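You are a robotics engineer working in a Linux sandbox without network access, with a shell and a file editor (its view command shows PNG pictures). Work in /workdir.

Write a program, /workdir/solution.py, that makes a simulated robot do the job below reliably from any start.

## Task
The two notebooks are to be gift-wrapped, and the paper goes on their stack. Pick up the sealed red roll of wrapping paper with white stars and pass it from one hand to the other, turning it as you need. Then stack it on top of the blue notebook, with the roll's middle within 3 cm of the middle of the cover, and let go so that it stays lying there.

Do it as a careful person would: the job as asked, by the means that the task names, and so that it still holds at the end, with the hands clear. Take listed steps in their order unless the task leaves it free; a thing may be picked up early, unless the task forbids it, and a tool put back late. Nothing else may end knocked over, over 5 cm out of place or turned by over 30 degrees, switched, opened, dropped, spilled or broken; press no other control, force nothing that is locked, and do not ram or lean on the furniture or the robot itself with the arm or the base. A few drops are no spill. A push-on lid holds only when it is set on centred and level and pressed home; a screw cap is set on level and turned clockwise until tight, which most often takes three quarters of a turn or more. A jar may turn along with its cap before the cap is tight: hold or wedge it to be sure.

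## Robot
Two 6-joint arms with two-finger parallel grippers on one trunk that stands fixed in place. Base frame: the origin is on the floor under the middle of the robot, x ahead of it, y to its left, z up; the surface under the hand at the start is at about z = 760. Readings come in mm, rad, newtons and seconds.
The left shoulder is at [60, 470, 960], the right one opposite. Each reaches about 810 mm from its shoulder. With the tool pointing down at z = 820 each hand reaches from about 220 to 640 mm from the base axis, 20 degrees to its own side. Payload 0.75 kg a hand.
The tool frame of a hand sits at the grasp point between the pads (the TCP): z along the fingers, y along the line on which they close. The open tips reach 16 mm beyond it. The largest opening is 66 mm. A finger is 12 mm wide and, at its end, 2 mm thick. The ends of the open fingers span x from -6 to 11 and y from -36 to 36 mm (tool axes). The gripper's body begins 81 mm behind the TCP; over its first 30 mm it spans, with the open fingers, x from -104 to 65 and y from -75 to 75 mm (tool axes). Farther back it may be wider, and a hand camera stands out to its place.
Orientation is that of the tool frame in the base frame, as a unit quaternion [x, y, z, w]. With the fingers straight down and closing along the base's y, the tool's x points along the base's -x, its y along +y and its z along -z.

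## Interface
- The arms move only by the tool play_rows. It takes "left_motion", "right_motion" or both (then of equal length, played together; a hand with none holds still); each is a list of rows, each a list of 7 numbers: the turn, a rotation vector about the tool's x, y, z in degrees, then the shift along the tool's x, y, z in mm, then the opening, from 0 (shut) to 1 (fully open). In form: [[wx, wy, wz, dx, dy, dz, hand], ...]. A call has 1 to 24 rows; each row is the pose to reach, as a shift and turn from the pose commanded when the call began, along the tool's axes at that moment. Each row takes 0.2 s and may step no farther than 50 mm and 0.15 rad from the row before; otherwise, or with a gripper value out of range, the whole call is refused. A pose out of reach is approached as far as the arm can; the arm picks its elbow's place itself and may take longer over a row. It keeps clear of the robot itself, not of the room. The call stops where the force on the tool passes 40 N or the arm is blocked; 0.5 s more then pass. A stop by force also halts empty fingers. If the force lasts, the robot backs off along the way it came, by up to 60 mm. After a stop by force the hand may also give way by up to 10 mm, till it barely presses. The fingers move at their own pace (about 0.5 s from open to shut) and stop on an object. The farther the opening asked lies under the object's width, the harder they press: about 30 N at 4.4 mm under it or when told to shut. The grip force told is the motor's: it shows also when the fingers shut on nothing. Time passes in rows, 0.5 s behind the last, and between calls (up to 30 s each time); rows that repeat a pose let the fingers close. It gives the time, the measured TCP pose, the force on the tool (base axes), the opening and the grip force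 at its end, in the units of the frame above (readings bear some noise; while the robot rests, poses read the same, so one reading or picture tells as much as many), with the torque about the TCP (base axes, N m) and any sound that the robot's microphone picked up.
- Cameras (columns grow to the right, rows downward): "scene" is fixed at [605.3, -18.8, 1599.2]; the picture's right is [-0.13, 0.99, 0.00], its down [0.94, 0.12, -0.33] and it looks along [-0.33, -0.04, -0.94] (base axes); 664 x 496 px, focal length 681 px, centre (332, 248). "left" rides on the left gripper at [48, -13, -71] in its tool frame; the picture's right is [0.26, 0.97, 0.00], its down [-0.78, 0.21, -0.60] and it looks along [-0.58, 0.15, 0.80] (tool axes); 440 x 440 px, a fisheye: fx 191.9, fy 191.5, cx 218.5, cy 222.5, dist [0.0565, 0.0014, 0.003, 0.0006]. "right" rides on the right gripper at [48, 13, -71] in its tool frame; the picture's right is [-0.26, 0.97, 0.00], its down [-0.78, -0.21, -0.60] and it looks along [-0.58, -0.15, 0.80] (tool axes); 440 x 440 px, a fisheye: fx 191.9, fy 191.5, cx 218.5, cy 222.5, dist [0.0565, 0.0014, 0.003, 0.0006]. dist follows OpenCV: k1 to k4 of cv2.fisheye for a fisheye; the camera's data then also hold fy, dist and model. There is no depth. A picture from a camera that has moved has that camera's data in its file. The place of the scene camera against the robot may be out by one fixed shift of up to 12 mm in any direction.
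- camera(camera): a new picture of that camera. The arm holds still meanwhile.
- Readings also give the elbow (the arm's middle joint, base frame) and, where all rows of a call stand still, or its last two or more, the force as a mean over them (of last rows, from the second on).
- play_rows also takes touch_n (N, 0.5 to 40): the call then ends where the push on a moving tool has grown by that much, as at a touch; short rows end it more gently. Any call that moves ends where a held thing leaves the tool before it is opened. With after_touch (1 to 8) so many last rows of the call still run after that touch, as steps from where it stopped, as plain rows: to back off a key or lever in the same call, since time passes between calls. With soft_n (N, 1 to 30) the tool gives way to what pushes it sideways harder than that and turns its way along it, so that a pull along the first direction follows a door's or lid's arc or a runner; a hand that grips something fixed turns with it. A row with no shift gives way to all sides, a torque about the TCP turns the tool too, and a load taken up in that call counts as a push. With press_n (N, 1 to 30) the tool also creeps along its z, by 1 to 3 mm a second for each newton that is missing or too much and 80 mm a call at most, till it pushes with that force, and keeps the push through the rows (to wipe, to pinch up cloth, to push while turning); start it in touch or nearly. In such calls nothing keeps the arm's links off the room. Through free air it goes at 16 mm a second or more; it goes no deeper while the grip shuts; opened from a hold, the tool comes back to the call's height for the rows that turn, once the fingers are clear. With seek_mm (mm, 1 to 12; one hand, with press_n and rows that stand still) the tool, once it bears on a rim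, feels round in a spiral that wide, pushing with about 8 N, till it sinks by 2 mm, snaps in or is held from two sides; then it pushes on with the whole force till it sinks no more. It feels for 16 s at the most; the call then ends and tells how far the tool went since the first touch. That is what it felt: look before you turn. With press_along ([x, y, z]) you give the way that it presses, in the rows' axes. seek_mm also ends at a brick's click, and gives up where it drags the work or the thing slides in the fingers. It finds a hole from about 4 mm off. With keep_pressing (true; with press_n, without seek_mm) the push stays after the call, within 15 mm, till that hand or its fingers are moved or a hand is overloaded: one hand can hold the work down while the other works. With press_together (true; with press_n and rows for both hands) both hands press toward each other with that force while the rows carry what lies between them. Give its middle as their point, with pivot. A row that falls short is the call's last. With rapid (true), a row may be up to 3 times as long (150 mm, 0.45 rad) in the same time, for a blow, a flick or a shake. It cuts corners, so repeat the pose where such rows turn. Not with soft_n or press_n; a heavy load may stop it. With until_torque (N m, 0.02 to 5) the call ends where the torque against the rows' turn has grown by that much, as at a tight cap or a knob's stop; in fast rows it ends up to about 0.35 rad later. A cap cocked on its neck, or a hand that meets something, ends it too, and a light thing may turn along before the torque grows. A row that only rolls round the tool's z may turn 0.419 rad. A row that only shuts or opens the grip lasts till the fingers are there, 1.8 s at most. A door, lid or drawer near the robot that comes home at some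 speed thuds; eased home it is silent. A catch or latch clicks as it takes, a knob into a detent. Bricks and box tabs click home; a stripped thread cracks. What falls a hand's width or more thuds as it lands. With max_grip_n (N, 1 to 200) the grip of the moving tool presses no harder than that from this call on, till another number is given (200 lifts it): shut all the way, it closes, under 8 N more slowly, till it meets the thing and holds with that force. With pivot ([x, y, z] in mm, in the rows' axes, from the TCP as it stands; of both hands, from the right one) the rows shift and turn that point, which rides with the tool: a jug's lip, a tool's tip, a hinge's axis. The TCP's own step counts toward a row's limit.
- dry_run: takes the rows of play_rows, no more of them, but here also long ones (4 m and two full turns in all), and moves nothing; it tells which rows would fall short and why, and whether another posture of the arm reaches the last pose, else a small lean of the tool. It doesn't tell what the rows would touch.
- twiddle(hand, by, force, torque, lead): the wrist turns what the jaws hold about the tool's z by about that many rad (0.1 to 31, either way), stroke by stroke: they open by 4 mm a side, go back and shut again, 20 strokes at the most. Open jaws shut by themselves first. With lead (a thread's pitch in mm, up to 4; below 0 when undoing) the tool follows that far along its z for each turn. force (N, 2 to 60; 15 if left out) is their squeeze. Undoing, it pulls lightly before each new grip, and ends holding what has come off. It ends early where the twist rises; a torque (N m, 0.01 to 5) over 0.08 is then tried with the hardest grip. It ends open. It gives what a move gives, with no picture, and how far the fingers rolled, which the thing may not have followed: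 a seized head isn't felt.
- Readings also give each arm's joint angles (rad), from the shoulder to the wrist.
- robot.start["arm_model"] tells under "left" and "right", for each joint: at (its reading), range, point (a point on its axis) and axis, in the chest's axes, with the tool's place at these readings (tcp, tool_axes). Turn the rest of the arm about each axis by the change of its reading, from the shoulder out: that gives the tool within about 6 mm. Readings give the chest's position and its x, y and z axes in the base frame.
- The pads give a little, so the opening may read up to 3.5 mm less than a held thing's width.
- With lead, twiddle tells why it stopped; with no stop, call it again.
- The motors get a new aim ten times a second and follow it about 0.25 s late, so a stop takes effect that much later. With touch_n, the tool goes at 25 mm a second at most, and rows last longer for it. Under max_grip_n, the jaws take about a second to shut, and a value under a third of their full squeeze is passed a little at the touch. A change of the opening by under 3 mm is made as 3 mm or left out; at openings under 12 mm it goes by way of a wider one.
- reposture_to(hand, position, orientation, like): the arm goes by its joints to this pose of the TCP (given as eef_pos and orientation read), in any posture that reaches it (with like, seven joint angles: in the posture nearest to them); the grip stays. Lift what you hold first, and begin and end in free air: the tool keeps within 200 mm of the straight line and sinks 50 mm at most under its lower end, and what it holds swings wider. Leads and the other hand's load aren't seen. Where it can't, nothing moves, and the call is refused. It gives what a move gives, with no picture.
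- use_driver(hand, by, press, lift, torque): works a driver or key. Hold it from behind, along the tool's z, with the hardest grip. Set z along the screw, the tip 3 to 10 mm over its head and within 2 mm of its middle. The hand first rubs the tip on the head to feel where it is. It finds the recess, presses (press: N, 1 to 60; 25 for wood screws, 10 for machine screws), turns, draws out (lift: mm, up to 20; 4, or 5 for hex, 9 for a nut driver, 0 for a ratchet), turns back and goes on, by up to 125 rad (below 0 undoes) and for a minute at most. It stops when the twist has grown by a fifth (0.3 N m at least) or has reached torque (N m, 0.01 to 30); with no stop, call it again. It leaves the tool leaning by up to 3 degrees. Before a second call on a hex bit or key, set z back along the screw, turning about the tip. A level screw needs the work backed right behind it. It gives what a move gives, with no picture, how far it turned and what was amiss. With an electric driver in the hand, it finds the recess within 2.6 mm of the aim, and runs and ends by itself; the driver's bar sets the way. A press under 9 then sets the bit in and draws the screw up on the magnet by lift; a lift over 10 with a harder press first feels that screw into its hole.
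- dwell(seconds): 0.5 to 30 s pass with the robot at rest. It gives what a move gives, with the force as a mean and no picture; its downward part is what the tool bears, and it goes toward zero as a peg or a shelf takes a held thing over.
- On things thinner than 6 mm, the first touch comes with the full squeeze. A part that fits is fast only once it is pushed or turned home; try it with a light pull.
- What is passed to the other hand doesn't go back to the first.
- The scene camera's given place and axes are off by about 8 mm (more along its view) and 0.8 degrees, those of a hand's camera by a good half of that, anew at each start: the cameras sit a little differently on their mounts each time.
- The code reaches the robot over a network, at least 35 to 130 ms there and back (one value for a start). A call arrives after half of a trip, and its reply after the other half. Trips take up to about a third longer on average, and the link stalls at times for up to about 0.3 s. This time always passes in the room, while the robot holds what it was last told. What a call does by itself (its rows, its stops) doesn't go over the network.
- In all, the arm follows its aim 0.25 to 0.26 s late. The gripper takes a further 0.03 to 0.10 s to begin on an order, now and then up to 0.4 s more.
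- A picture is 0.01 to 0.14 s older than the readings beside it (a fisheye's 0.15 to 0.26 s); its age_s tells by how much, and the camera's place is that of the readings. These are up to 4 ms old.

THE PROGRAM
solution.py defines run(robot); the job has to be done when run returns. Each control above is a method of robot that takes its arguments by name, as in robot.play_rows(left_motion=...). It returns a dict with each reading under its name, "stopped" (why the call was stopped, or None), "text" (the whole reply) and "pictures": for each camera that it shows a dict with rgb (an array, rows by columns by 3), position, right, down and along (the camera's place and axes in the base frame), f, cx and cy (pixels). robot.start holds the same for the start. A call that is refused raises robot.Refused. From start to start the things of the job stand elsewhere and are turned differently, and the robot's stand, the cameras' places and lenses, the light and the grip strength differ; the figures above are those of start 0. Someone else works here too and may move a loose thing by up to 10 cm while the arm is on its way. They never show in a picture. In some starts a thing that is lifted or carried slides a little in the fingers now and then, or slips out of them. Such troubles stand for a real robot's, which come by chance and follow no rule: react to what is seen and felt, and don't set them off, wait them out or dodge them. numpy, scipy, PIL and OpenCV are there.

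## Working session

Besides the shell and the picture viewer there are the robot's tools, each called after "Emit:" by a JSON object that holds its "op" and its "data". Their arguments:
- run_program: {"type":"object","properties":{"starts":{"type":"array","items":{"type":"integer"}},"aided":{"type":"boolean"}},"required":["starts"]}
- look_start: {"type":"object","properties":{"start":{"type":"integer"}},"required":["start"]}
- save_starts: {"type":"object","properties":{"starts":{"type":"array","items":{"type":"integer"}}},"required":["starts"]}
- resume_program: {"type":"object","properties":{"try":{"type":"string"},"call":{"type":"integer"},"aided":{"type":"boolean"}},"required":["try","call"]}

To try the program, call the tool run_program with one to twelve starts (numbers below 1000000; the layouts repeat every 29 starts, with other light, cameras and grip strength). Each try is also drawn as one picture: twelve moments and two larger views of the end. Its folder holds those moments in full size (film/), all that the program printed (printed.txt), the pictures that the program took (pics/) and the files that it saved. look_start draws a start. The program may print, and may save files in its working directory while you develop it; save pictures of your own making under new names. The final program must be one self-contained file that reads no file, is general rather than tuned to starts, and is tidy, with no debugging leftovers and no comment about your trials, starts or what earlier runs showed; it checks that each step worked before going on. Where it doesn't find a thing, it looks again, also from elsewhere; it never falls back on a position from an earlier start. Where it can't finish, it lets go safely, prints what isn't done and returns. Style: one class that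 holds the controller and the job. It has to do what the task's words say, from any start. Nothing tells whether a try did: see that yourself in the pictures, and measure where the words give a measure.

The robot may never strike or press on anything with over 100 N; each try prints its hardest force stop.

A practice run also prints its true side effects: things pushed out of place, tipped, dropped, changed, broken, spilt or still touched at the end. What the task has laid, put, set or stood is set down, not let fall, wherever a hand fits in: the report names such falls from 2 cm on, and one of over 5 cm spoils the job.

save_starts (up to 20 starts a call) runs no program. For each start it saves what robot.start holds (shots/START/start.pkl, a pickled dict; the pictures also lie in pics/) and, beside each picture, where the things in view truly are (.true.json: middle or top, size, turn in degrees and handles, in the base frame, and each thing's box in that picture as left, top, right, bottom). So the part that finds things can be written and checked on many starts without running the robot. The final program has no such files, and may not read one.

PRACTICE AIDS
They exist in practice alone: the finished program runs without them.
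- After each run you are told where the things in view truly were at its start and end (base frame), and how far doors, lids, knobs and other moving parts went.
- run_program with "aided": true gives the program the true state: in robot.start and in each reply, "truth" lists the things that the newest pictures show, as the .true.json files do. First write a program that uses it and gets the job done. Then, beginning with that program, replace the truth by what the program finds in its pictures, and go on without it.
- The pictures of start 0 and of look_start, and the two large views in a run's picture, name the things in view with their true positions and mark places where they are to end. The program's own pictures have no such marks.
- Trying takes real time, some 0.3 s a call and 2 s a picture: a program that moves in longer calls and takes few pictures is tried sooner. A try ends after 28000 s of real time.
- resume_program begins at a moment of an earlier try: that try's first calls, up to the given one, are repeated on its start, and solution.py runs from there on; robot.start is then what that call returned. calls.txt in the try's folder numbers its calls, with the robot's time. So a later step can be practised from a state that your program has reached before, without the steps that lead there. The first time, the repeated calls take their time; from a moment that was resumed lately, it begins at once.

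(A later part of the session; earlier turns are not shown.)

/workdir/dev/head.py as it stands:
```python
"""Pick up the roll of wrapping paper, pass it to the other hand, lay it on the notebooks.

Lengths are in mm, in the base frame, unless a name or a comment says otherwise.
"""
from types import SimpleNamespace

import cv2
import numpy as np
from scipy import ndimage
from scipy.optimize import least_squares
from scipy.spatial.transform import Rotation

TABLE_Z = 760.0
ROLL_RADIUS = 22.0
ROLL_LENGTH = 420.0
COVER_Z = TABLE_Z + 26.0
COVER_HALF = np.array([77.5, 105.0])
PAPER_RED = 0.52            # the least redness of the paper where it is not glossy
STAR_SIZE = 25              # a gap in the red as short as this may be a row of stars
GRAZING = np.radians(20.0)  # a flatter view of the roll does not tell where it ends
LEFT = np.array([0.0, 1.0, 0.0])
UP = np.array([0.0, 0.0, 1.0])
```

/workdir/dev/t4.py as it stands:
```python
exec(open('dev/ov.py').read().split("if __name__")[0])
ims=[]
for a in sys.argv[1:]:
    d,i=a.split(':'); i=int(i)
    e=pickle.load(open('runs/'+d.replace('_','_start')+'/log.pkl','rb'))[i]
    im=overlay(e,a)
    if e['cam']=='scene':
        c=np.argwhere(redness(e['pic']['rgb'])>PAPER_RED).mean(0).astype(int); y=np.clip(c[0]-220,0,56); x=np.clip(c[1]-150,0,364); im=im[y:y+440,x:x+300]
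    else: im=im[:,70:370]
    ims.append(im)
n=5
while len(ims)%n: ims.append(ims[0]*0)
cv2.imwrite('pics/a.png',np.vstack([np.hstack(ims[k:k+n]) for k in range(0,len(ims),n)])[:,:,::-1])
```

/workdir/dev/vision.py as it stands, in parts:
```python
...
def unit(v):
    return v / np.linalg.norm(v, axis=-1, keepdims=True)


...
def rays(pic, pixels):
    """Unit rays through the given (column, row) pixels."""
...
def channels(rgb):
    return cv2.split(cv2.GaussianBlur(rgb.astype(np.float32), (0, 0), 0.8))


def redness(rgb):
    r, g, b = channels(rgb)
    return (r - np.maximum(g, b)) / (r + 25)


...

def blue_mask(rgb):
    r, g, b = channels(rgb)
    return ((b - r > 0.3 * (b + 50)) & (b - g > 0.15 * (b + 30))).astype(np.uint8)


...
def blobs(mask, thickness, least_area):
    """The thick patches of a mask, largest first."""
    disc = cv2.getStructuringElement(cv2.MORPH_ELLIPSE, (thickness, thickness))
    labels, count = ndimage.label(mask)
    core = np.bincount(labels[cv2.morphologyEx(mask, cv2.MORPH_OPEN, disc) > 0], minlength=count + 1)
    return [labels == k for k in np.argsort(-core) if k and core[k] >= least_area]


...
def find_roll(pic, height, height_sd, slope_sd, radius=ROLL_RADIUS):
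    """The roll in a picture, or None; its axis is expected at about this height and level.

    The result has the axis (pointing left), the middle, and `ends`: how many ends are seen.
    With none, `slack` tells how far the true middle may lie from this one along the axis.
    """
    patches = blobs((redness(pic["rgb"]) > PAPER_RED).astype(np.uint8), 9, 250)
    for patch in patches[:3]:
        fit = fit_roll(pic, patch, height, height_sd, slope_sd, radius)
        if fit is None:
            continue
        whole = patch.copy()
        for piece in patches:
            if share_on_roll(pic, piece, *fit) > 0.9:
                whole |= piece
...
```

```bash
cd /workdir && grep -v "miss\|play" runs/016_start1026/dev.txt | awk '$1<200' | cut -c1-160
```

```text
0.0 FAULT drop_way
4.0 survey roll [234.6 -39.9 782. ] [ 0. -0.] 1 cover [391.7 -74.5 786. ] T[225 -37 782] y-90 t0 [[382.0, -70.0, 779.0], [382.0, -70.0, 766.0]]
7.5 grip left {'offset': np.float64(38.0), 'tip': 18}
7.5   take left 110.0 err [ -7.4  18.2 -98.   18.6] roll [227.3 -41.4 784.6] [ 1.1 -0.8] 1 T[225 -37 782] y-90 t0
9.6 grip left {'offset': np.float64(38.0), 'tip': 12}
9.6   take left 110.0 err [  -0.3  -10.2 -108.9    6.2] roll [228.  -44.9 789.4] [ 1.1 -1.8] 1 T[225 -37 782] y-90 t0
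11.3 grip left {'offset': np.float64(38.0), 'tip': 18}
11.3   take left 55.0 err [  4.9   6.8 -55.1   6.3] roll [229.5 -40.7 785.4] [ 1.5 -1.2] 1 T[225 -37 782] y-90 t0
12.9 grip left {'offset': np.float64(38.0), 'tip': 12}
12.9   take left 55.0 err [ -2.7  -4.8 -55.6   6.1] roll [229.9 -43.  786.6] [ 1.4 -1.3] 1 T[225 -37 782] y-90 t0
14.4 grip left {'offset': np.float64(38.0), 'tip': 12}
14.4   take left 55.0 err [  1.5  -1.1 -52.9   0.4] roll [229.8 -40.  785.5] [ 1.5 -1.2] 1 T[225 -37 782] y-90 t0
16.6   take left 26.0 err [  1.6   0.5 -29.4   0.6] roll [230.1 -40.  784.9] [ 1.6 -1.1] 1 T[225 -37 782] y-90 t0
18.5   take left 0.0 err [-0.4  0.3  0.3  0.1] roll [230.3 -40.  784.5] [ 1.5 -0.9] 0 T[225 -37 782] y-90 t0
20.4   held left off -36.9 foot [-1.1  0.5  2.3] lean 24.8 w 37.7 31.9 d44.0 roll [230.3 -40.  784.5] [ 1.5 -0.9] T[225 -38 782] y-90 t0
23.8   held left off -36.9 foot [-1.1  0.5  2.3] lean 24.8 w 37.7 32.3 d44.0 roll [229.8 -40.1 840. ] [ 1.5 -0.8] T[226 -37 837] y-90 t1
25.5   held left off -36.9 foot [-6.2  2.9 13.9] lean 24.3 w 37.7 32.3 d44.0 roll [257.8  -1.2 829.4] [ 0.5 -1.9] T[257   1 840] y-91 t12
28.4 RECOVER the roll has slid in the left hand
55.0 survey roll [269.3  -3.1 782.3] [-1.4  0. ] 1 cover [391.6 -74.5 786. ] T[260   0 782] y-91 t0 [[382.0, -70.0, 779.0], [382.0, -70.0, 766.0]]
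59.4   take left 110.0 err [  -0.4   -9.3 -106.8    2.4] roll [261.6  -5.3 787.2] [-0.2 -1.6] 1 T[260   0 782] y-91 t0
61.0   take left 55.0 err [  3.4   1.9 -57.    0.7] roll [264.3  -2.9 784.7] [-0.  -1.2] 1 T[260   0 782] y-91 t0
63.2   take left 26.0 err [  0.2  -0.  -25.8   0.5] roll [264.9  -2.9 784.1] [ 0.1 -1. ] 1 T[260   0 782] y-91 t0
65.2   take left 0.0 err [-0.1 -0.4  0.1  0.5] roll [265.2  -3.  783.4] [ 0.2 -0.8] 0 T[260   0 782] y-91 t0
67.1   held left off -36.7 foot [-1.4  0.2  2.9] lean 25.2 w 36.7 31.4 d44.0 roll [265.2  -3.  783.4] [ 0.2 -0.8] T[260  -1 782] y-92 t0
69.4   held left off -33.5 foot [-7.   2.6 15.7] lean 24.2 w 36.7 31.0 d44.0 roll [260.    2.  822.5] [-0.3 -1.2] T[259   2 835] y-92 t0
70.8   held left off -33.5 foot [-7.   2.6 15.5] lean 24.3 w 36.7 31.3 d44.0 roll [261.8   0.6 839.3] [ 0.4 -0.6] T[261   1 852] y-91 t1
74.9 RECOVER the roll has slid in the left hand
103.5 survey roll [271.8  -6.  782.4] [-1.4 -0. ] 1 cover [392.3 -74.9 786. ] T[262  -3 782] y-91 t0 [[383.0, -70.0, 779.0], [382.0, -70.0, 766.0]]
108.0   take left 110.0 err [  -0.6   -7.9 -105.6    1.7] roll [265.1  -6.6 786.3] [-0.2 -1.1] 1 T[262  -3 782] y-91 t0
109.6   take left 55.0 err [  2.4   1.  -57.    0.5] roll [266.5  -4.9 784.6] [ 0.2 -1.2] 1 T[262  -3 782] y-91 t0
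111.8   take left 26.0 err [  1.5  -0.6 -27.1   0.3] roll [267.   -5.  783.8] [ 0.2 -0.9] 1 T[262  -3 782] y-91 t0
113.7   take left 0.0 err [-0.4  0.8  0.3  0.5] roll [267.8  -5.  783.7] [ 0.3 -0.8] 0 T[262  -3 782] y-91 t0
115.7   held left off -37.3 foot [-1.  -0.2  2.1] lean 25.3 w 36.7 31.5 d44.0 roll [267.8  -5.  783.7] [ 0.3 -0.8] T[262  -4 782] y-91 t0
118.0   held left off -37.3 foot [-6.5  2.3 14.4] lean 24.5 w 36.7 31.0 d44.0 roll [262.5  -3.6 822.3] [ 0.3 -1.1] T[261  -1 834] y-91 t0
119.3   held left off -37.3 foot [-6.6  2.4 14.6] lean 24.5 w 36.7 31.1 d44.0 roll [262.6   0.2 839.5] [-0.  -0.7] T[262   3 852] y-91 t0
123.8   take right 110.0 err [  37.3   41.9 -138.6    2.3] roll [249.1 -19.8 817.8] [-2.7 -0.7] 1 T[263   2 854] y-91 t0
125.5   take right 110.0 err [   2.1  -10.1 -104.4    1.6] roll [259.7 -20.6 826.6] [-3.2  0.8] 1 T[263   1 855] y-91 t0
127.0   take right 55.0 err [ -4.4  -1.2 -43.9   0.5] roll [259.7 -23.8 835.3] [-3.  0.] 1 T[263   1 855] y-91 t0
128.7   take right 26.0 err [ -1.2   1.4 -22.8   0.5] roll [259.7 -23.8 838.9] [-3.2  0.1] 1 T[264   1 856] y-91 t0
130.4   take right 0.0 err [-1.8 -1.7  4.   0.2] roll [260.4 -23.9 843.7] [-3.2  0.1] 0 T[264   1 856] y-91 t0
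131.8   take right 0.0 err [ 1.7  1.8 -1.7  0.3] roll [260.1 -23.9 843.1] [-3.1 -0.1] 0 T[264   1 857] y-91 t0
133.7   held right off 38.4 foot [-2.1 -7.6  4.6] lean 25.3 w 33.3 33.0 d42.9 roll [256.8 -23.6 843.8] [-4.  -0.1] T[262   0 857] y-92 t0
143.2   held right off 38.5 foot [-1.2 -6.7  2.6] lean 25.7 w 34.3 32.7 d42.9 roll [256.7 -21.4 848.3] [-3.8 -0.2] T[261   2 860] y-92 t0
144.5   held right off 38.5 foot [-1.1 -6.7  2.4] lean 25.5 w 34.3 32.9 d42.9 roll [255.7 -22.7 835.1] [-3.8 -0.4] T[260   1 846] y-92 t0
144.5   scene cover [392.3 -74.9 786. ] shift [-16.7 -20.9   0. ] off 140.4 T[260   1 846] y-92 t1 [[383.0, -70.0, 779.0]]
144.5 FIRE drop_way
146.3   held right off 38.5 foot [-1.1 -6.8  2.4] lean 25.5 w 34.3 33.1 d42.9 roll [287.3 -43.6 838.3] [-0.2 -0.2] T[290 -20 848] y-88 t1
152.2   held right off 38.5 foot [-1.1 -6.8  2.4] lean 25.5 w 0.0 26.0 d42.9 roll [375.5 -93.7 840.7] [-0.2 -0.1] T[290 -20 848] y-88 t1
152.2 RECOVER the roll is not in the right hand
161.7 survey roll [213.9 -22.4 780.6] [-0.7  0.1] 1 cover [392.4 -74.9 786. ] T[203 -19 782] y-91 t150 [[383.0, -70.0, 779.0], [382.0, -70.0, 766.0]]
164.8 grip right {'offset': np.float64(19.0), 'tip': 30}
164.8   take right 110.0 err [-61.1 -13.4 -73.2  31.7] roll [201.6 -17.3 802.6] [ -2.4 -11.9] 0 T[203 -19 782] y-91 t150
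167.7 grip right {'offset': np.float64(19.0), 'tip': 30}
167.7   take right 110.0 err [  28.2  -12.6 -118.4   11.3] roll [202.2 -17.5 790.2] [-2.5 -0.8] 0 T[203 -19 782] y-91 t150
169.6 grip right {'offset': np.float64(19.0), 'tip': 30}
169.6   take right 110.0 err [   1.3   -0.8 -109.3    0.5] roll [203.7 -17.5 790.8] [-2.7 -0.4] 0 T[203 -19 782] y-91 t150
171.5 grip right {'offset': np.float64(19.0), 'tip': 30}
171.5   take right 55.0 err [  0.5  -0.5 -58.7   0.4] roll [203.4 -17.5 787.9] [-2.8 -0.7] 0 T[203 -19 782] y-91 t150
174.0   take right 26.0 err [ -0.2  -1.3 -25.4   0.5] roll [203.3 -17.6 786.5] [-3.  -0.6] 0 T[203 -19 782] y-91 t150
175.7   take right 0.0 err [ 1.  -0.2 -8.3  0.6] roll [202.9 -17.6 785.2] [-2.6 -0.8] 0 T[203 -19 782] y-91 t150
176.7   take right 0.0 err [ 1.5 -0.1 -8.1  0.6] roll [202.9 -17.6 785.2] [-2.6 -0.9] 0 T[203 -19 782] y-91 t150
176.7 RECOVER something is in the way of the right hand's fingers
185.7 survey roll [213.8 -22.4 780.5] [-0.7  0.1] 1 cover [392.4 -74.9 786. ] T[203 -19 782] y-91 t150 [[383.0, -70.0, 779.0], [382.0, -70.0, 766.0]]
188.8 grip right {'offset': np.float64(19.0), 'tip': 12}
188.8   take right 110.0 err [-44.2   5.8 -61.7  12.7] roll [202.8 -23.5 837.4] [-2.9  1.6] 0 T[203 -19 782] y-91 t150
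190.7 grip right {'offset': np.float64(19.0), 'tip': 30}
190.7   take right 110.0 err [   5.7  -53.9 -144.8   18.9] roll [197.4 -23.1 781.1] [-2.3 -2.7] 0 T[203 -19 782] y-91 t150
193.0 grip right {'offset': np.float64(19.0), 'tip': 30}
193.0   take right 110.0 err [  0.7  -1.7 -99.4   2.3] roll [203.1 -23.3 790.6] [-2.6 -0.6] 0 T[203 -19 782] y-91 t150
194.9 grip right {'offset': np.float64(19.0), 'tip': 30}
194.9   take right 55.0 err [  2.4  -1.1 -58.2   0.3] roll [203.4 -23.3 786.7] [-3.  -0.7] 0 T[203 -19 782] y-91 t150
197.4   take right 26.0 err [ -0.6  -0.1 -27.    0.3] roll [202.8 -23.3 786.2] [-2.8 -0.7] 0 T[203 -19 782] y-91 t150
198.9   take right 0.0 err [  0.   -0.5 -10.5   0.4] roll [202.5 -23.3 785.3] [-2.7 -0.8] 0 T[203 -19 782] y-91 t150
199.8   take right 0.0 err [  0.2  -0.4 -10.2   0.3] roll [202.4 -23.3 785.3] [-2.7 -0.8] 0 T[203 -19 782] y-91 t150
199.8 RECOVER something is in the way of the right hand's fingers
```

View /workdir/runs/016_start1026/film.png

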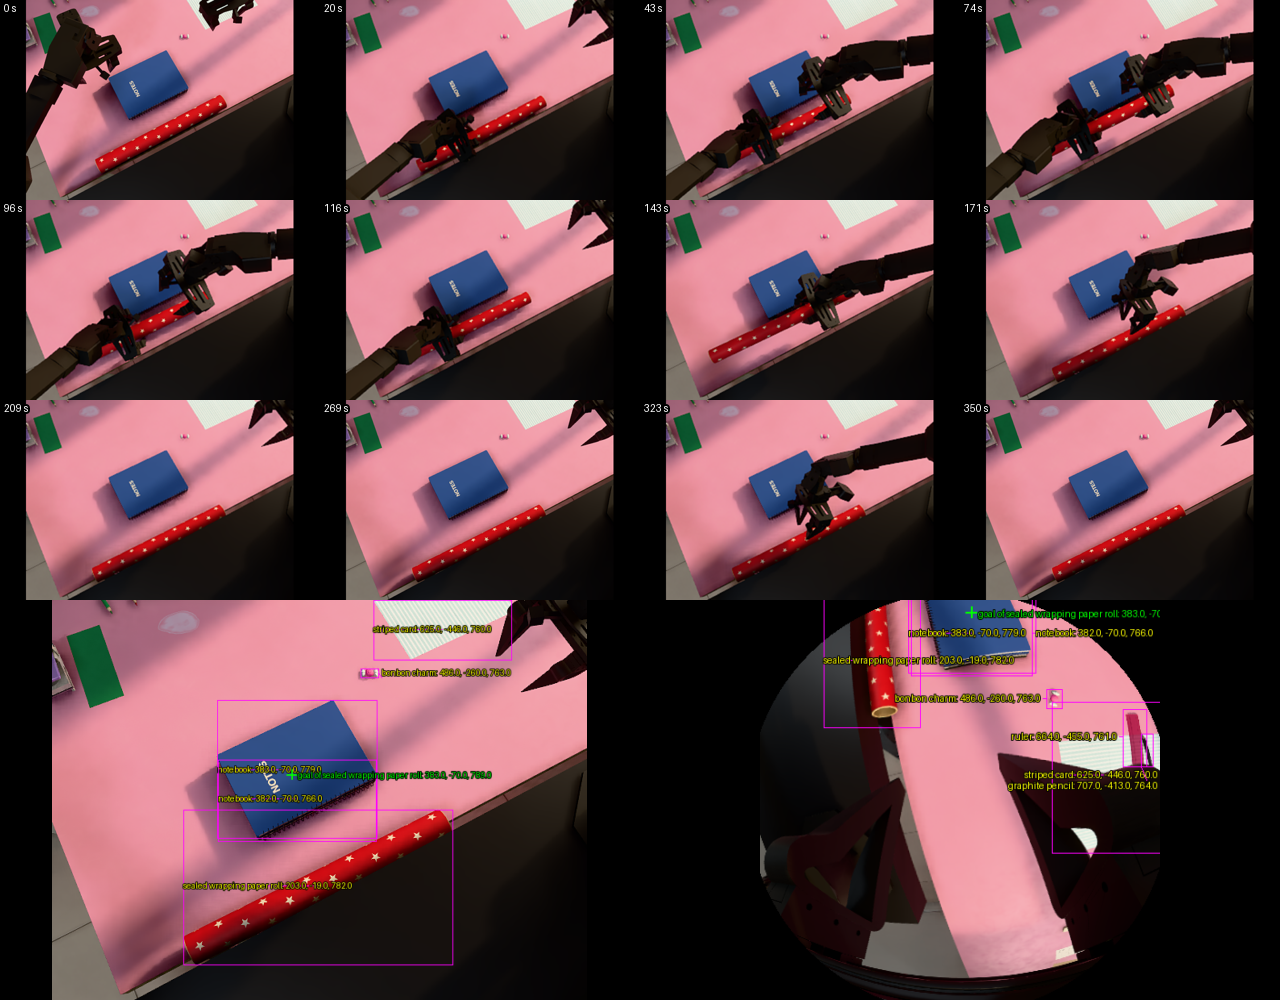

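```bash
cd /workdir && awk '$1>169 && $1<177' runs/016_start1026/dev.txt | cut -c1-330; python3 dev/ov.py runs/016_start1026 2>/dev/null | grep -n "squeeze\| 17[0-9]\." 
```

```text
169.6       play right 4 [-24.    9.3   4.4] [] -> [255.3 -83.3 887.7] F [12.2 12.5 -3.4] w 57.7 0.2  
169.6         miss right [0.5 0.6 0.5] 0.2
169.6 grip right {'offset': np.float64(19.0), 'tip': 30}
169.6   take right 110.0 err [   1.3   -0.8 -109.3    0.5] roll [203.7 -17.5 790.8] [-2.7 -0.4] 0 T[203 -19 782] y-91 t150
171.5       play right 4 [-9.3  4.4 66.5] [] -> [233.2 -61.7 844.6] F [3.9 2.9 6.2] w 57.7 0.1  
171.5         miss right [ 1.  -0.9  0.6] 0.2
171.5 grip right {'offset': np.float64(19.0), 'tip': 30}
171.5   take right 55.0 err [  0.5  -0.5 -58.7   0.4] roll [203.4 -17.5 787.9] [-2.8 -0.7] 0 T[203 -19 782] y-91 t150
174.0       play right 7 [ 4.7  1.4 30.8] [] -> [217.7 -48.  817. ] F [ -6.9 -12.6   3.9] w 57.7 0.0  
174.0         miss right [-1.6 -0.  -1.3] 0.3
174.0   take right 26.0 err [ -0.2  -1.3 -25.4   0.5] roll [203.3 -17.6 786.5] [-3.  -0.6] 0 T[203 -19 782] y-91 t150
175.7       play right 6 [ 0.5  1.2 25.4] [] -> [211.3 -39.3 802.2] F [ -7.2 -13.    4.8] w 57.7 0.1  ["right hand out of reach, approached as far as the arm can: row 5 (row 5: the arm would meet the robot's body; short by 6.0 mm and 0.0 rad)"]
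175.7         miss right [ 3.4 -2.6  5.8] 0.3
175.7   take right 0.0 err [ 1.  -0.2 -8.3  0.6] roll [202.9 -17.6 785.2] [-2.6 -0.8] 0 T[203 -19 782] y-91 t150
176.7       play right 3 [-1.1  0.3  8.3] [] -> [211.4 -38.8 802.2] F [ -7.5 -11.4   5.5] w 57.7 0.0  ["right hand out of reach, approached as far as the arm can: row 1 (row 1: the arm would meet the robot's body; short by 4.0 mm and 0.0 rad)"]
176.7         miss right [ 3.8 -2.1  7. ] 0.6
176.7   take right 0.0 err [ 1.5 -0.1 -8.1  0.6] roll [202.9 -17.6 785.2] [-2.6 -0.9] 0 T[203 -19 782] y-91 t150
176.7 RECOVER something is in the way of the right hand's fingers
9:8 left 20.4 ['measure_squeeze', 'take', 'pick_up']
18:17 left 67.1 ['measure_squeeze', 'take', 'pick_up']
27:26 left 115.7 ['measure_squeeze', 'take', 'pick_up']
37:36 right 133.7 ['measure_squeeze', 'take', 'pass_over']
46:45 right 171.5 ['look_from_hand', 'approach', 'take']
47:46 right 174.0 ['look_from_hand', 'approach', 'take']
48:47 right 175.7 ['look_from_hand', 'approach', 'take']
49:48 right 176.7 ['look_from_hand', 'approach', 'take']
```

```bash
cd /workdir && python3 dev/t4.py 016_1026:8 016_1026:17 016_1026:18 016_1026:42 016_1026:47; cat > dev/t8.py <<'EOF'
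exec(open('dev/ov.py').read().split("if __name__")[0])
import glob
rows=[]
for d in sorted(glob.glob('runs/01[1-6]_*')):
    L=pickle.load(open(d+'/log.pkl','rb'))
    for i,e in enumerate(L):
        if e['fn'][0]=='measure_squeeze' and i+1<len(L):
            h=e['cam']; o='left' if h=='right' else 'right'
            rows.append((e['fn'][2],e['state'][h+'_width'],e['state'][h+'_grip_force'],2*e['radius'],2*L[i+1]['radius'],e['state'][o+'_width']))
for k in ('pick_up','pass_over'):
    A=np.array([r[1:] for r in rows if r[0]==k]); print(k,len(A)); A=A[np.argsort(A[:,0])]
    print(' '.join('%.1f/%.0f:%.1f'%(a[0],a[1],a[3]) for a in A))
EOF
python3 dev/t8.py
```

```text
pick_up 84
34.7/32:37.8 34.8/31:38.7 35.2/32:38.1 35.6/24:38.6 35.9/31:38.7 36.4/31:37.9 36.5/32:38.0 36.5/32:37.7 36.5/31:37.7 36.5/31:37.8 36.6/31:38.1 36.6/20:39.1 36.6/32:37.7 36.6/31:37.7 36.6/32:37.9 36.7/31:38.0 36.7/32:37.7 36.7/32:38.0 36.7/31:44.0 36.7/32:38.3 36.7/28:38.2 36.7/28:38.7 36.7/32:44.0 36.7/33:37.8 36.7/30:38.5 36.7/30:38.0 36.7/32:37.8 36.7/31:37.7 36.8/29:37.9 36.8/30:37.8 36.8/29:36.6 36.8/31:38.0 36.8/30:38.0 36.8/32:37.9 36.8/32:38.0 36.8/30:37.8 36.8/30:37.8 36.8/28:38.8 36.9/31:38.2 36.9/31:38.0 36.9/28:38.1 36.9/28:37.1 36.9/31:37.9 36.9/30:38.2 36.9/30:37.7 36.9/31:38.0 36.9/30:38.1 36.9/30:37.8 36.9/30:38.2 37.0/32:36.8 37.0/28:37.9 37.0/31:36.6 37.0/29:38.0 37.0/31:37.4 37.1/26:38.3 37.1/28:37.8 37.1/25:38.0 37.2/26:38.2 37.2/24:38.5 37.2/32:37.4 37.2/32:37.1 37.3/23:38.7 37.4/23:38.7 37.4/31:37.0 37.4/21:39.2 37.4/22:38.4 37.4/32:37.0 37.4/32:37.1 37.4/23:38.4 37.4/23:38.4 37.4/31:37.4 37.5/22:38.3 37.6/23:38.5 37.6/31:38.0 37.7/32:38.0 37.7/32:44.0 37.7/20:38.7 37.7/20:38.8 37.8/20:38.6 37.9/32:37.6 38.0/19:39.2 38.1/26:38.0 38.2/22:39.0 38.2/24:38.2
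pass_over 56
31.2/33:36.9 32.2/32:37.4 32.2/32:36.7 32.3/32:36.9 32.4/33:36.9 32.6/32:37.9 32.8/33:36.7 33.3/33:42.9 34.0/21:37.6 35.2/33:36.7 35.2/30:35.3 35.3/33:36.8 35.4/33:36.8 35.5/33:37.2 35.5/33:36.6 35.6/33:36.5 35.6/30:36.9 35.6/30:37.1 35.6/33:36.8 35.7/33:36.9 35.7/33:36.8 35.7/30:36.5 35.7/33:37.0 35.7/26:37.0 35.7/31:37.3 35.7/33:37.0 35.8/30:36.2 35.8/31:37.0 35.8/33:37.2 35.8/30:36.2 35.8/33:36.9 35.8/31:36.8 35.8/29:37.4 35.9/34:36.9 35.9/28:37.8 35.9/27:36.8 36.0/24:37.1 36.0/33:36.5 36.0/32:36.8 36.0/33:36.8 36.0/26:37.1 36.1/33:36.8 36.2/28:37.0 36.2/24:37.3 36.3/33:36.5 36.3/25:37.4 36.3/23:37.3 36.3/26:37.3 36.3/33:37.0 36.4/22:37.1 36.5/33:36.6 36.5/25:37.2 36.6/33:37.2 36.7/22:36.9 37.1/21:37.5 37.2/20:38.0
```

View /workdir/pics/a.png

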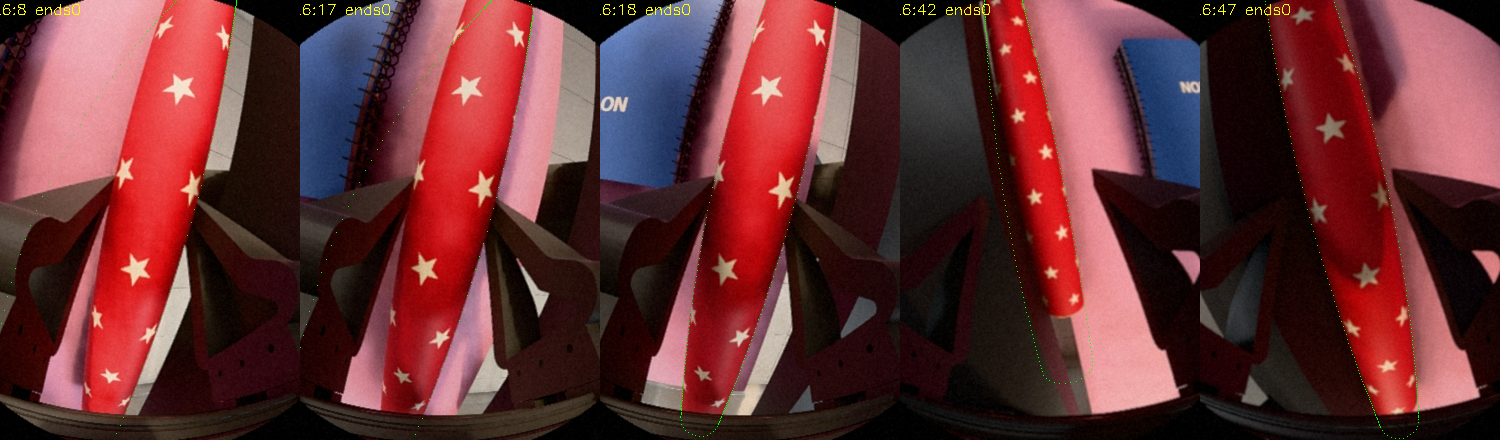

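```bash
cd /workdir && cat > dev/t9.py <<'EOF'
exec(open('dev/ov.py').read().split("if __name__")[0])
ims=[]
for a in sys.argv[1:]:
    d,i=a.split(':'); e=pickle.load(open('runs/'+d.replace('_','_start')+'/log.pkl','rb'))[int(i)]
    rgb=e['pic']['rgb']; red=redness(rgb); r,g,b=channels(rgb)
    pink = (red <= PAPER_RED) & (r > 90) & (r - g > 30)
    print(a,'table',np.percentile(red[pink],[10,50,90]).round(2).tolist(),'paper',np.percentile(red[red>PAPER_RED],[10,25,50,90]).round(2).tolist())
    im=cv2.applyColorMap(np.clip(red*255,0,255).astype(np.uint8),cv2.COLORMAP_TURBO)
    m=(red>PAPER_RED).astype(np.uint8); im[(m-cv2.erode(m,np.ones((3,3))))>0]=0
    ims.append(im[:,70:370] if e['cam']!='scene' else im[:440,200:500])
cv2.imwrite('pics/a.png',np.hstack(ims))
EOF
python3 dev/t9.py 016_1026:8 016_1026:17 016_1026:18 016_1026:42 015_1018:11
```

```text
016_1026:8 table [0.21, 0.31, 0.39] paper [0.55, 0.59, 0.65, 0.81]
016_1026:17 table [0.19, 0.27, 0.38] paper [0.55, 0.59, 0.7, 0.81]
016_1026:18 table [0.19, 0.27, 0.4] paper [0.56, 0.61, 0.71, 0.8]
016_1026:42 table [0.24, 0.31, 0.37] paper [0.54, 0.61, 0.76, 0.8]
015_1018:11 table [0.15, 0.19, 0.25] paper [0.59, 0.65, 0.7, 0.73]
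```

View /workdir/pics/a.png

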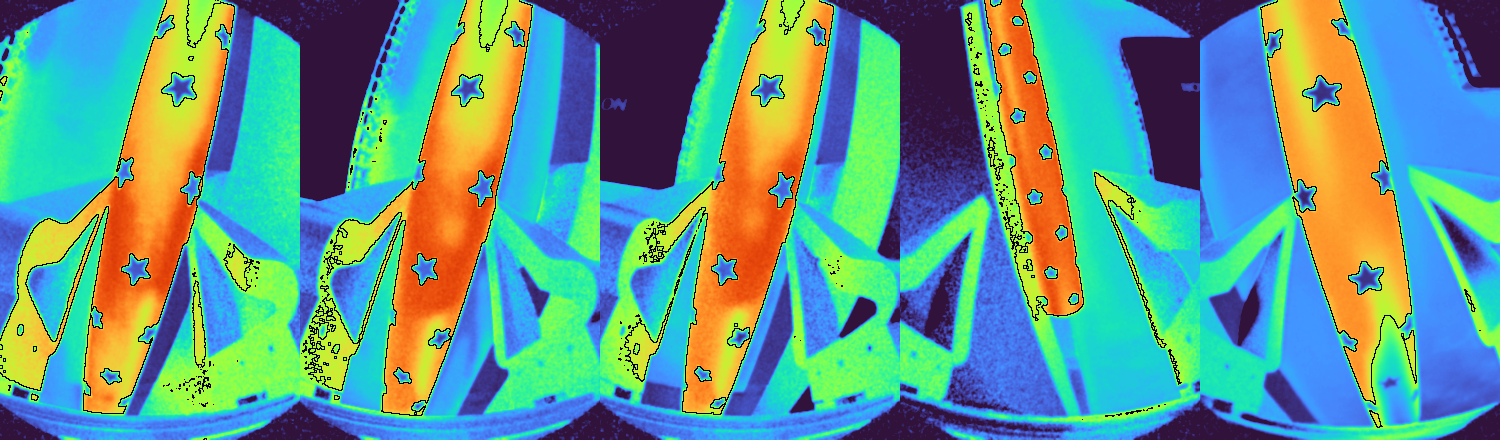

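```bash
cd /workdir && cat > dev/t10.py <<'EOF'
exec(open('dev/ov.py').read().split("if __name__")[0])
import glob
from multiprocessing import Pool
def one(d):
    Hin=np.zeros((26,20)); Hout=np.zeros((26,20)); L=pickle.load(open(d+'/log.pkl','rb'))[:30]
    for e in L:
        p=e['pic']; T=[t for t in e['truth'] if 'roll' in t['name']]
        if not T or e['cam']=='scene': continue
        c=np.array(T[0]['centre'],float); r=find_roll(p,c[2],60,.5,e['radius'])
        if r is None or np.linalg.norm(np.cross(r.middle-c,r.axis))>30: continue
        yy,xx=np.mgrid[0:440:3,0:440:3]; D=rays(p,np.stack([xx,yy],-1).astype(float))
        gap=np.abs(unit(np.cross(D,r.axis))@(r.middle-p['position']))
        R=channels(p['rgb'])[0][::3,::3]; red=redness(p['rgb'])[::3,::3]
        for H,m in ((Hin,(gap<0.9*e['radius'])&(gap>0.6*e['radius'])),(Hout,gap>1.2*e['radius'])):
            m=m&(red>0.46); H+=np.histogram2d(R[m],red[m],[np.arange(0,261,10),np.arange(0.46,0.861,0.02)])[0]
    return Hin,Hout
if __name__=='__main__':
    R=Pool(8).map(one,sorted(glob.glob('runs/01[1-6]_*')))
    np.set_printoptions(linewidth=220)
    for k in (0,1):
        H=sum(r[k] for r in R); print('in' if k==0 else 'out'); print('    '+' '.join('%5d'%v for v in range(46,86,2)))
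        for i in range(1,17): print('%3d '%(10*i)+' '.join('%5d'%(v/10) for v in H[i]))
EOF
python3 dev/t10.py
```

```text
in
       46    48    50    52    54    56    58    60    62    64    66    68    70    72    74    76    78    80    82    84
 10     0     0     0     0     0     0     0     0     0     0     0     0     0     0     0     0     0     0     0     0
 20    16    13     6     4     0     0     0     0     0     0     0     0     0     0     0     0     0     0     0     0
 30    17    18    30    54    74    53    20     4     0     0     0     0     0     0     0     0     0     0     0     0
 40     7     8    13    24    62    74   100   100    91    36     1     0     0     0     0     0     0     0     0     0
 50     7     7     7    11    17    27    48    92   168   228   192    64     0     0     0     0     0     0     0     0
 60     7     8    10    11    15    24    36    67   119   239   349   402   207    23     0     0     0     0     0     0
 70     8     9    13    13    15    19    38    58   109   183   329   486   540   307    31     0     0     0     0     0
 80     7     9    12    13    15    24    34    64   107   178   302   477   577   567   256    17     0     0     0     0
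 90     9    10    13    15    20    26    41    65   122   193   335   499   609   641   418   118     3     0     0     0
100    10    10    13    16    24    32    41    81   151   265   406   550   663   605   505   205    29     0     0     0
110    14    15    20    24    28    39    52    93   161   278   452   657   809   678   508   245    60     4     0     0
120    17    19    25    26    34    41    60    91   168   297   466   757   991   846   548   245    63    14     0     0
130    21    22    25    34    37    56    77   122   190   332   517   871  1200  1071   670   246    52    24     2     0
140    23    27    34    42    49    77    97   144   235   370   595  1033  1351  1230   715   206    53    33     8     0
150    29    32    38    45    56    76   104   156   249   421   691  1158  1392  1252   618   191    42    32    16     0
160    29    34    44    53    68    84   126   185   267   418   696  1111  1441  1328   568   172    33    44    25     1
out
       46    48    50    52    54    56    58    60    62    64    66    68    70    72    74    76    78    80    82    84
 10     0     0     0     0     0     0     0     0     0     0     0     0     0     0     0     0     0     0     0     0
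 20  2254  1190   486    87     0     0     0     0     0     0     0     0     0     0     0     0     0     0     0     0
 30  3169  2602  1983  1431   768   306    68     3     0     0     0     0     0     0     0     0     0     0     0     0
 40  1341  1119   819   654   578   462   315   150    41     3     0     0     0     0     0     0     0     0     0     0
 50   377   312   274   235   153   124   102    84    56    30     4     0     0     0     0     0     0     0     0     0
 60    66    54    44    32    23    18    17    19    18    11     4     0     0     0     0     0     0     0     0     0
 70    16    13     9     7     5     6     4     6     6     4     2     0     0     0     0     0     0     0     0     0
 80     3     3     3     1     2     1     1     0     0     0     1     0     0     0     0     0     0     0     0     0
 90     0     0     0     1     0     0     0     0     0     0     0     0     0     0     0     0     0     0     0     0
100     0     0     0     0     0     0     0     0     0     0     0     0     0     0     0     0     0     0     0     0
110     0     0     0     0     0     0     0     0     0     0     0     0     0     0     0     0     0     0     0     0
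120     0     0     0     0     0     0     0     0     0     0     0     0     0     0     0     0     0     0     0     0
130     0     0     0     0     0     0     0     0     0     0     0     0     0     0     0     0     0     0     0     0
140     0     0     0     0     0     0     0     0     0     0     0     0     0     0     0     0     0     0     0     0
150     0     0     0     0     0     0     0     0     0     0     0     0     0     0     0     0     0     0     0     0
160     0     0     0     0     0     0     0     0     0     0     0     0     0     0     0     0     0     0     0     0
```

```bash
cd /workdir && sed -e "s/R=channels(p\['rgb'\])\[0\]\[::3,::3\]; red=redness(p\['rgb'\])\[::3,::3\]/R=channels(p['rgb'])[0][::3,::3]; red=redness(p['rgb'])[::3,::3]; R=R\/np.percentile(R[red>0.52],75)*200/" dev/t10.py > dev/t11.py; python3 dev/t11.py | cut -c1-100 | awk 'NR<14 || (NR>18 && NR<33)'
```

```text
in
       46    48    50    52    54    56    58    60    62    64    66    68    70    72    74    76 
 10     0     0     0     0     0     0     0     0     0     0     0     0     0     0     0     0 
 20    11     8     5     7     4     0     0     0     0     0     0     0     0     0     0     0 
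 30    17    17    21    41    62    48    26     5     0     0     0     0     0     0     0     0 
 40     9    10    14    22    46    41    36    29    18     4     0     0     0     0     0     0 
 50     7     5     6     9    18    30    44    49    63    55    31     7     1     0     0     0 
 60     4     4     6     7    14    23    42    79   113   147   157   112    43     6     0     0 
 70     4     6     8     8    12    22    39    72   133   207   268   302   202    68     9     1 
 80     8     8    10    11    13    17    32    53    98   174   304   389   378   230    62     9 
 90     6     7     9    10    14    17    25    49    90   153   289   445   460   406   154    35 
100     6     9    10    12    16    18    27    42    92   161   253   435   518   519   288    87 
110     8     9    12    14    17    26    28    45    90   156   272   468   592   576   408   167 
out
       46    48    50    52    54    56    58    60    62    64    66    68    70    72    74    76 
 10     4     0     0     0     0     0     0     0     0     0     0     0     0     0     0     0 
 20  1288   758   396   134    37     7     0     0     0     0     0     0     0     0     0     0 
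 30  3396  2377  1545   987   500   217    81    26     5     0     0     0     0     0     0     0 
 40  1858  1494  1115   845   639   414   218   101    40    12     2     0     0     0     0     0 
 50   502   486   404   352   265   202   128    71    37    17     3     1     0     0     0     0 
 60   124   129   116   103    65    53    54    32    14     6     2     0     0     0     0     0 
 70    34    34    24    15    16    15    17    20    12     6     1     0     0     0     0     0 
 80    12     7    12     7     5     6     5     7     8     3     1     0     0     0     0     0 
 90     4     4     3     3     2     1     2     3     3     3     0     0     0     0     0     0 
100     1     2     1     1     1     1     0     1     0     0     0     0     0     0     0     0 
110     1     0     0     0     0     0     0     0     0     0     0     0     0     0     0     0 
120     0     0     0     0     0     0     0     0     0     0     0     0     0     0     0     0 
```

```bash
cd /workdir && cp dev/vision.py dev/vision_v4.py && python3 - <<'EOF'
s=open('/workdir/dev/vision.py').read()
old='''def blue_mask(rgb):'''
new='''def paper_mask(rgb):
    """The red paper, without the black fingers and trunk on which it casts its colour."""
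    r, red = channels(rgb)[0], redness(rgb)
    mask = red > PAPER_RED
    dim = r < 0.33 * np.percentile(r[mask], 75) if mask.any() else mask
    return (mask & ~(dim & (red < DEEP_RED))).astype(np.uint8)


def blue_mask(rgb):'''
s=s.replace(old,new)
old='''blobs((redness(pic["rgb"]) > PAPER_RED).astype(np.uint8), 9, 250)'''
assert old in s
s=s.replace(old,'''blobs(paper_mask(pic["rgb"]), 9, 250)''')
open('/workdir/dev/vision.py','w').write(s)
s=open('/workdir/dev/head.py').read()
s=s.replace('''STAR_SIZE =''','''DEEP_RED = 0.64             # the least redness of the paper where it is in deep shadow
STAR_SIZE =''')
open('/workdir/dev/head.py','w').write(s)
EOF
cat dev/t6.py
```

```text
# old vs new fit on every logged picture
import pickle,sys,glob,numpy as np
from multiprocessing import Pool
np.set_printoptions(precision=1,suppress=True,linewidth=160)
A={};B={}
exec(open('dev/head.py').read()+open(sys.argv[1]).read(),A); exec(open('dev/head.py').read()+open('dev/vision.py').read(),B)
def one(d):
    out=[]
    for i,e in enumerate(pickle.load(open(d+'/log.pkl','rb'))):
        p=e['pic']
        if e['cam']=='scene':
            z=840 if 'measure_from_scene' in e['fn'] else 782 if i==0 else 808
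            args=(z,1,.01,e['radius'] if z>830 else 22)
        else: args=(800,60,.5,e['radius'])
        a,b=A['find_roll'](p,*args),B['find_roll'](p,*args)
        dc=None
        if e['cam']=='scene':
            ca,cb=A['find_cover'](p),B['find_cover'](p)
            dc=-1 if (ca is None)!=(cb is None) else -2 if ca is None else np.linalg.norm(ca.middle-cb.middle)
        if a is None or b is None: out.append((d,i,e['cam'],'oldX'*(a is None)+'newX'*(b is None),dc)); continue
        eye=np.array(p['position']); f=lambda r:r.middle+((eye-r.middle)@r.axis)*r.axis
        out.append((d,i,e['cam'],(np.linalg.norm(f(a)-f(b)),np.degrees(np.arccos(min(1,a.axis@b.axis))),a.ends,b.ends),dc))
    return out
if __name__=='__main__':
    D=[d for p in sys.argv[2:] for d in sorted(glob.glob('runs/%s*'%p))]
    R=[x for r in Pool(2).map(one,D) for x in r]
    V=np.array([x[3][:2] for x in R if not isinstance(x[3],str)]); print(len(R),'pics; diff pct 50/90/99',np.percentile(V,[50,90,99],axis=0).T)
    for d,i,cam,v,dc in R:
        if isinstance(v,str) or v[0]>4 or v[1]>1.5 or (dc is not None and (dc<0 or dc>2.5)): print(d[5:].replace('start',''),i,cam,v if isinstance(v,str) else np.array(v),'' if dc is None else 'cover %.1f'%dc)
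```

```bash
cd /workdir && nproc && time python3 dev/t6.py dev/vision_v4.py 011 012 013 014 015 016 | grep -v "oldXnewX cover [0-9]" | head -70
```

```text
2
1723 pics; diff pct 50/90/99 [[0.1 0.4 6. ]
 [0.  0.1 1.3]]
011_15 12 left [39.5 20.6  0.   0. ] 
011_15 13 left [39.8 20.7  0.   0. ] 
011_17 14 left [43.3 24.5  0.   0. ] 
011_17 16 left [43.3 24.5  0.   0. ] 
013_61 9 left [4.2 1.2 1.  1. ] 
014_154 15 left [42.6 20.8  0.   0. ] 
014_98 8 left [45.6 21.6  0.   0. ] 
016_1026 8 left [53.1 23.   0.   0. ] 
016_1026 9 left oldX 
016_1026 17 left [54.4 25.6  0.   0. ] 
016_1026 26 left [53. 25.  0.  0.] 
016_1026 29 right oldXnewX 
016_1026 42 right [55.1 11.5  0.   1. ] 
016_1026 50 right [58.   2.5  0.   1. ] 
016_1026 51 right [9.7 1.5 0.  0. ] 
016_1026 58 right [6.5 1.5 1.  1. ] 
016_1026 79 right [57.9  1.7  0.   1. ] 
016_1026 80 right [8.7 1.3 0.  1. ] 
016_1026 87 right [7.8 1.8 1.  1. ] 
016_1026 94 right [59.2 12.4  0.   1. ] 
016_1026 115 right [8.5 2.  1.  1. ] 
real	7m58.677s
user	15m48.372s
sys	0m0.926s
```

```bash
cd /workdir && python3 dev/t4.py 011_15:12 011_17:14 014_154:15 014_98:8 016_1026:8 016_1026:9 016_1026:29 016_1026:42 016_1026:50 016_1026:58
```

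```text
(no output)
```

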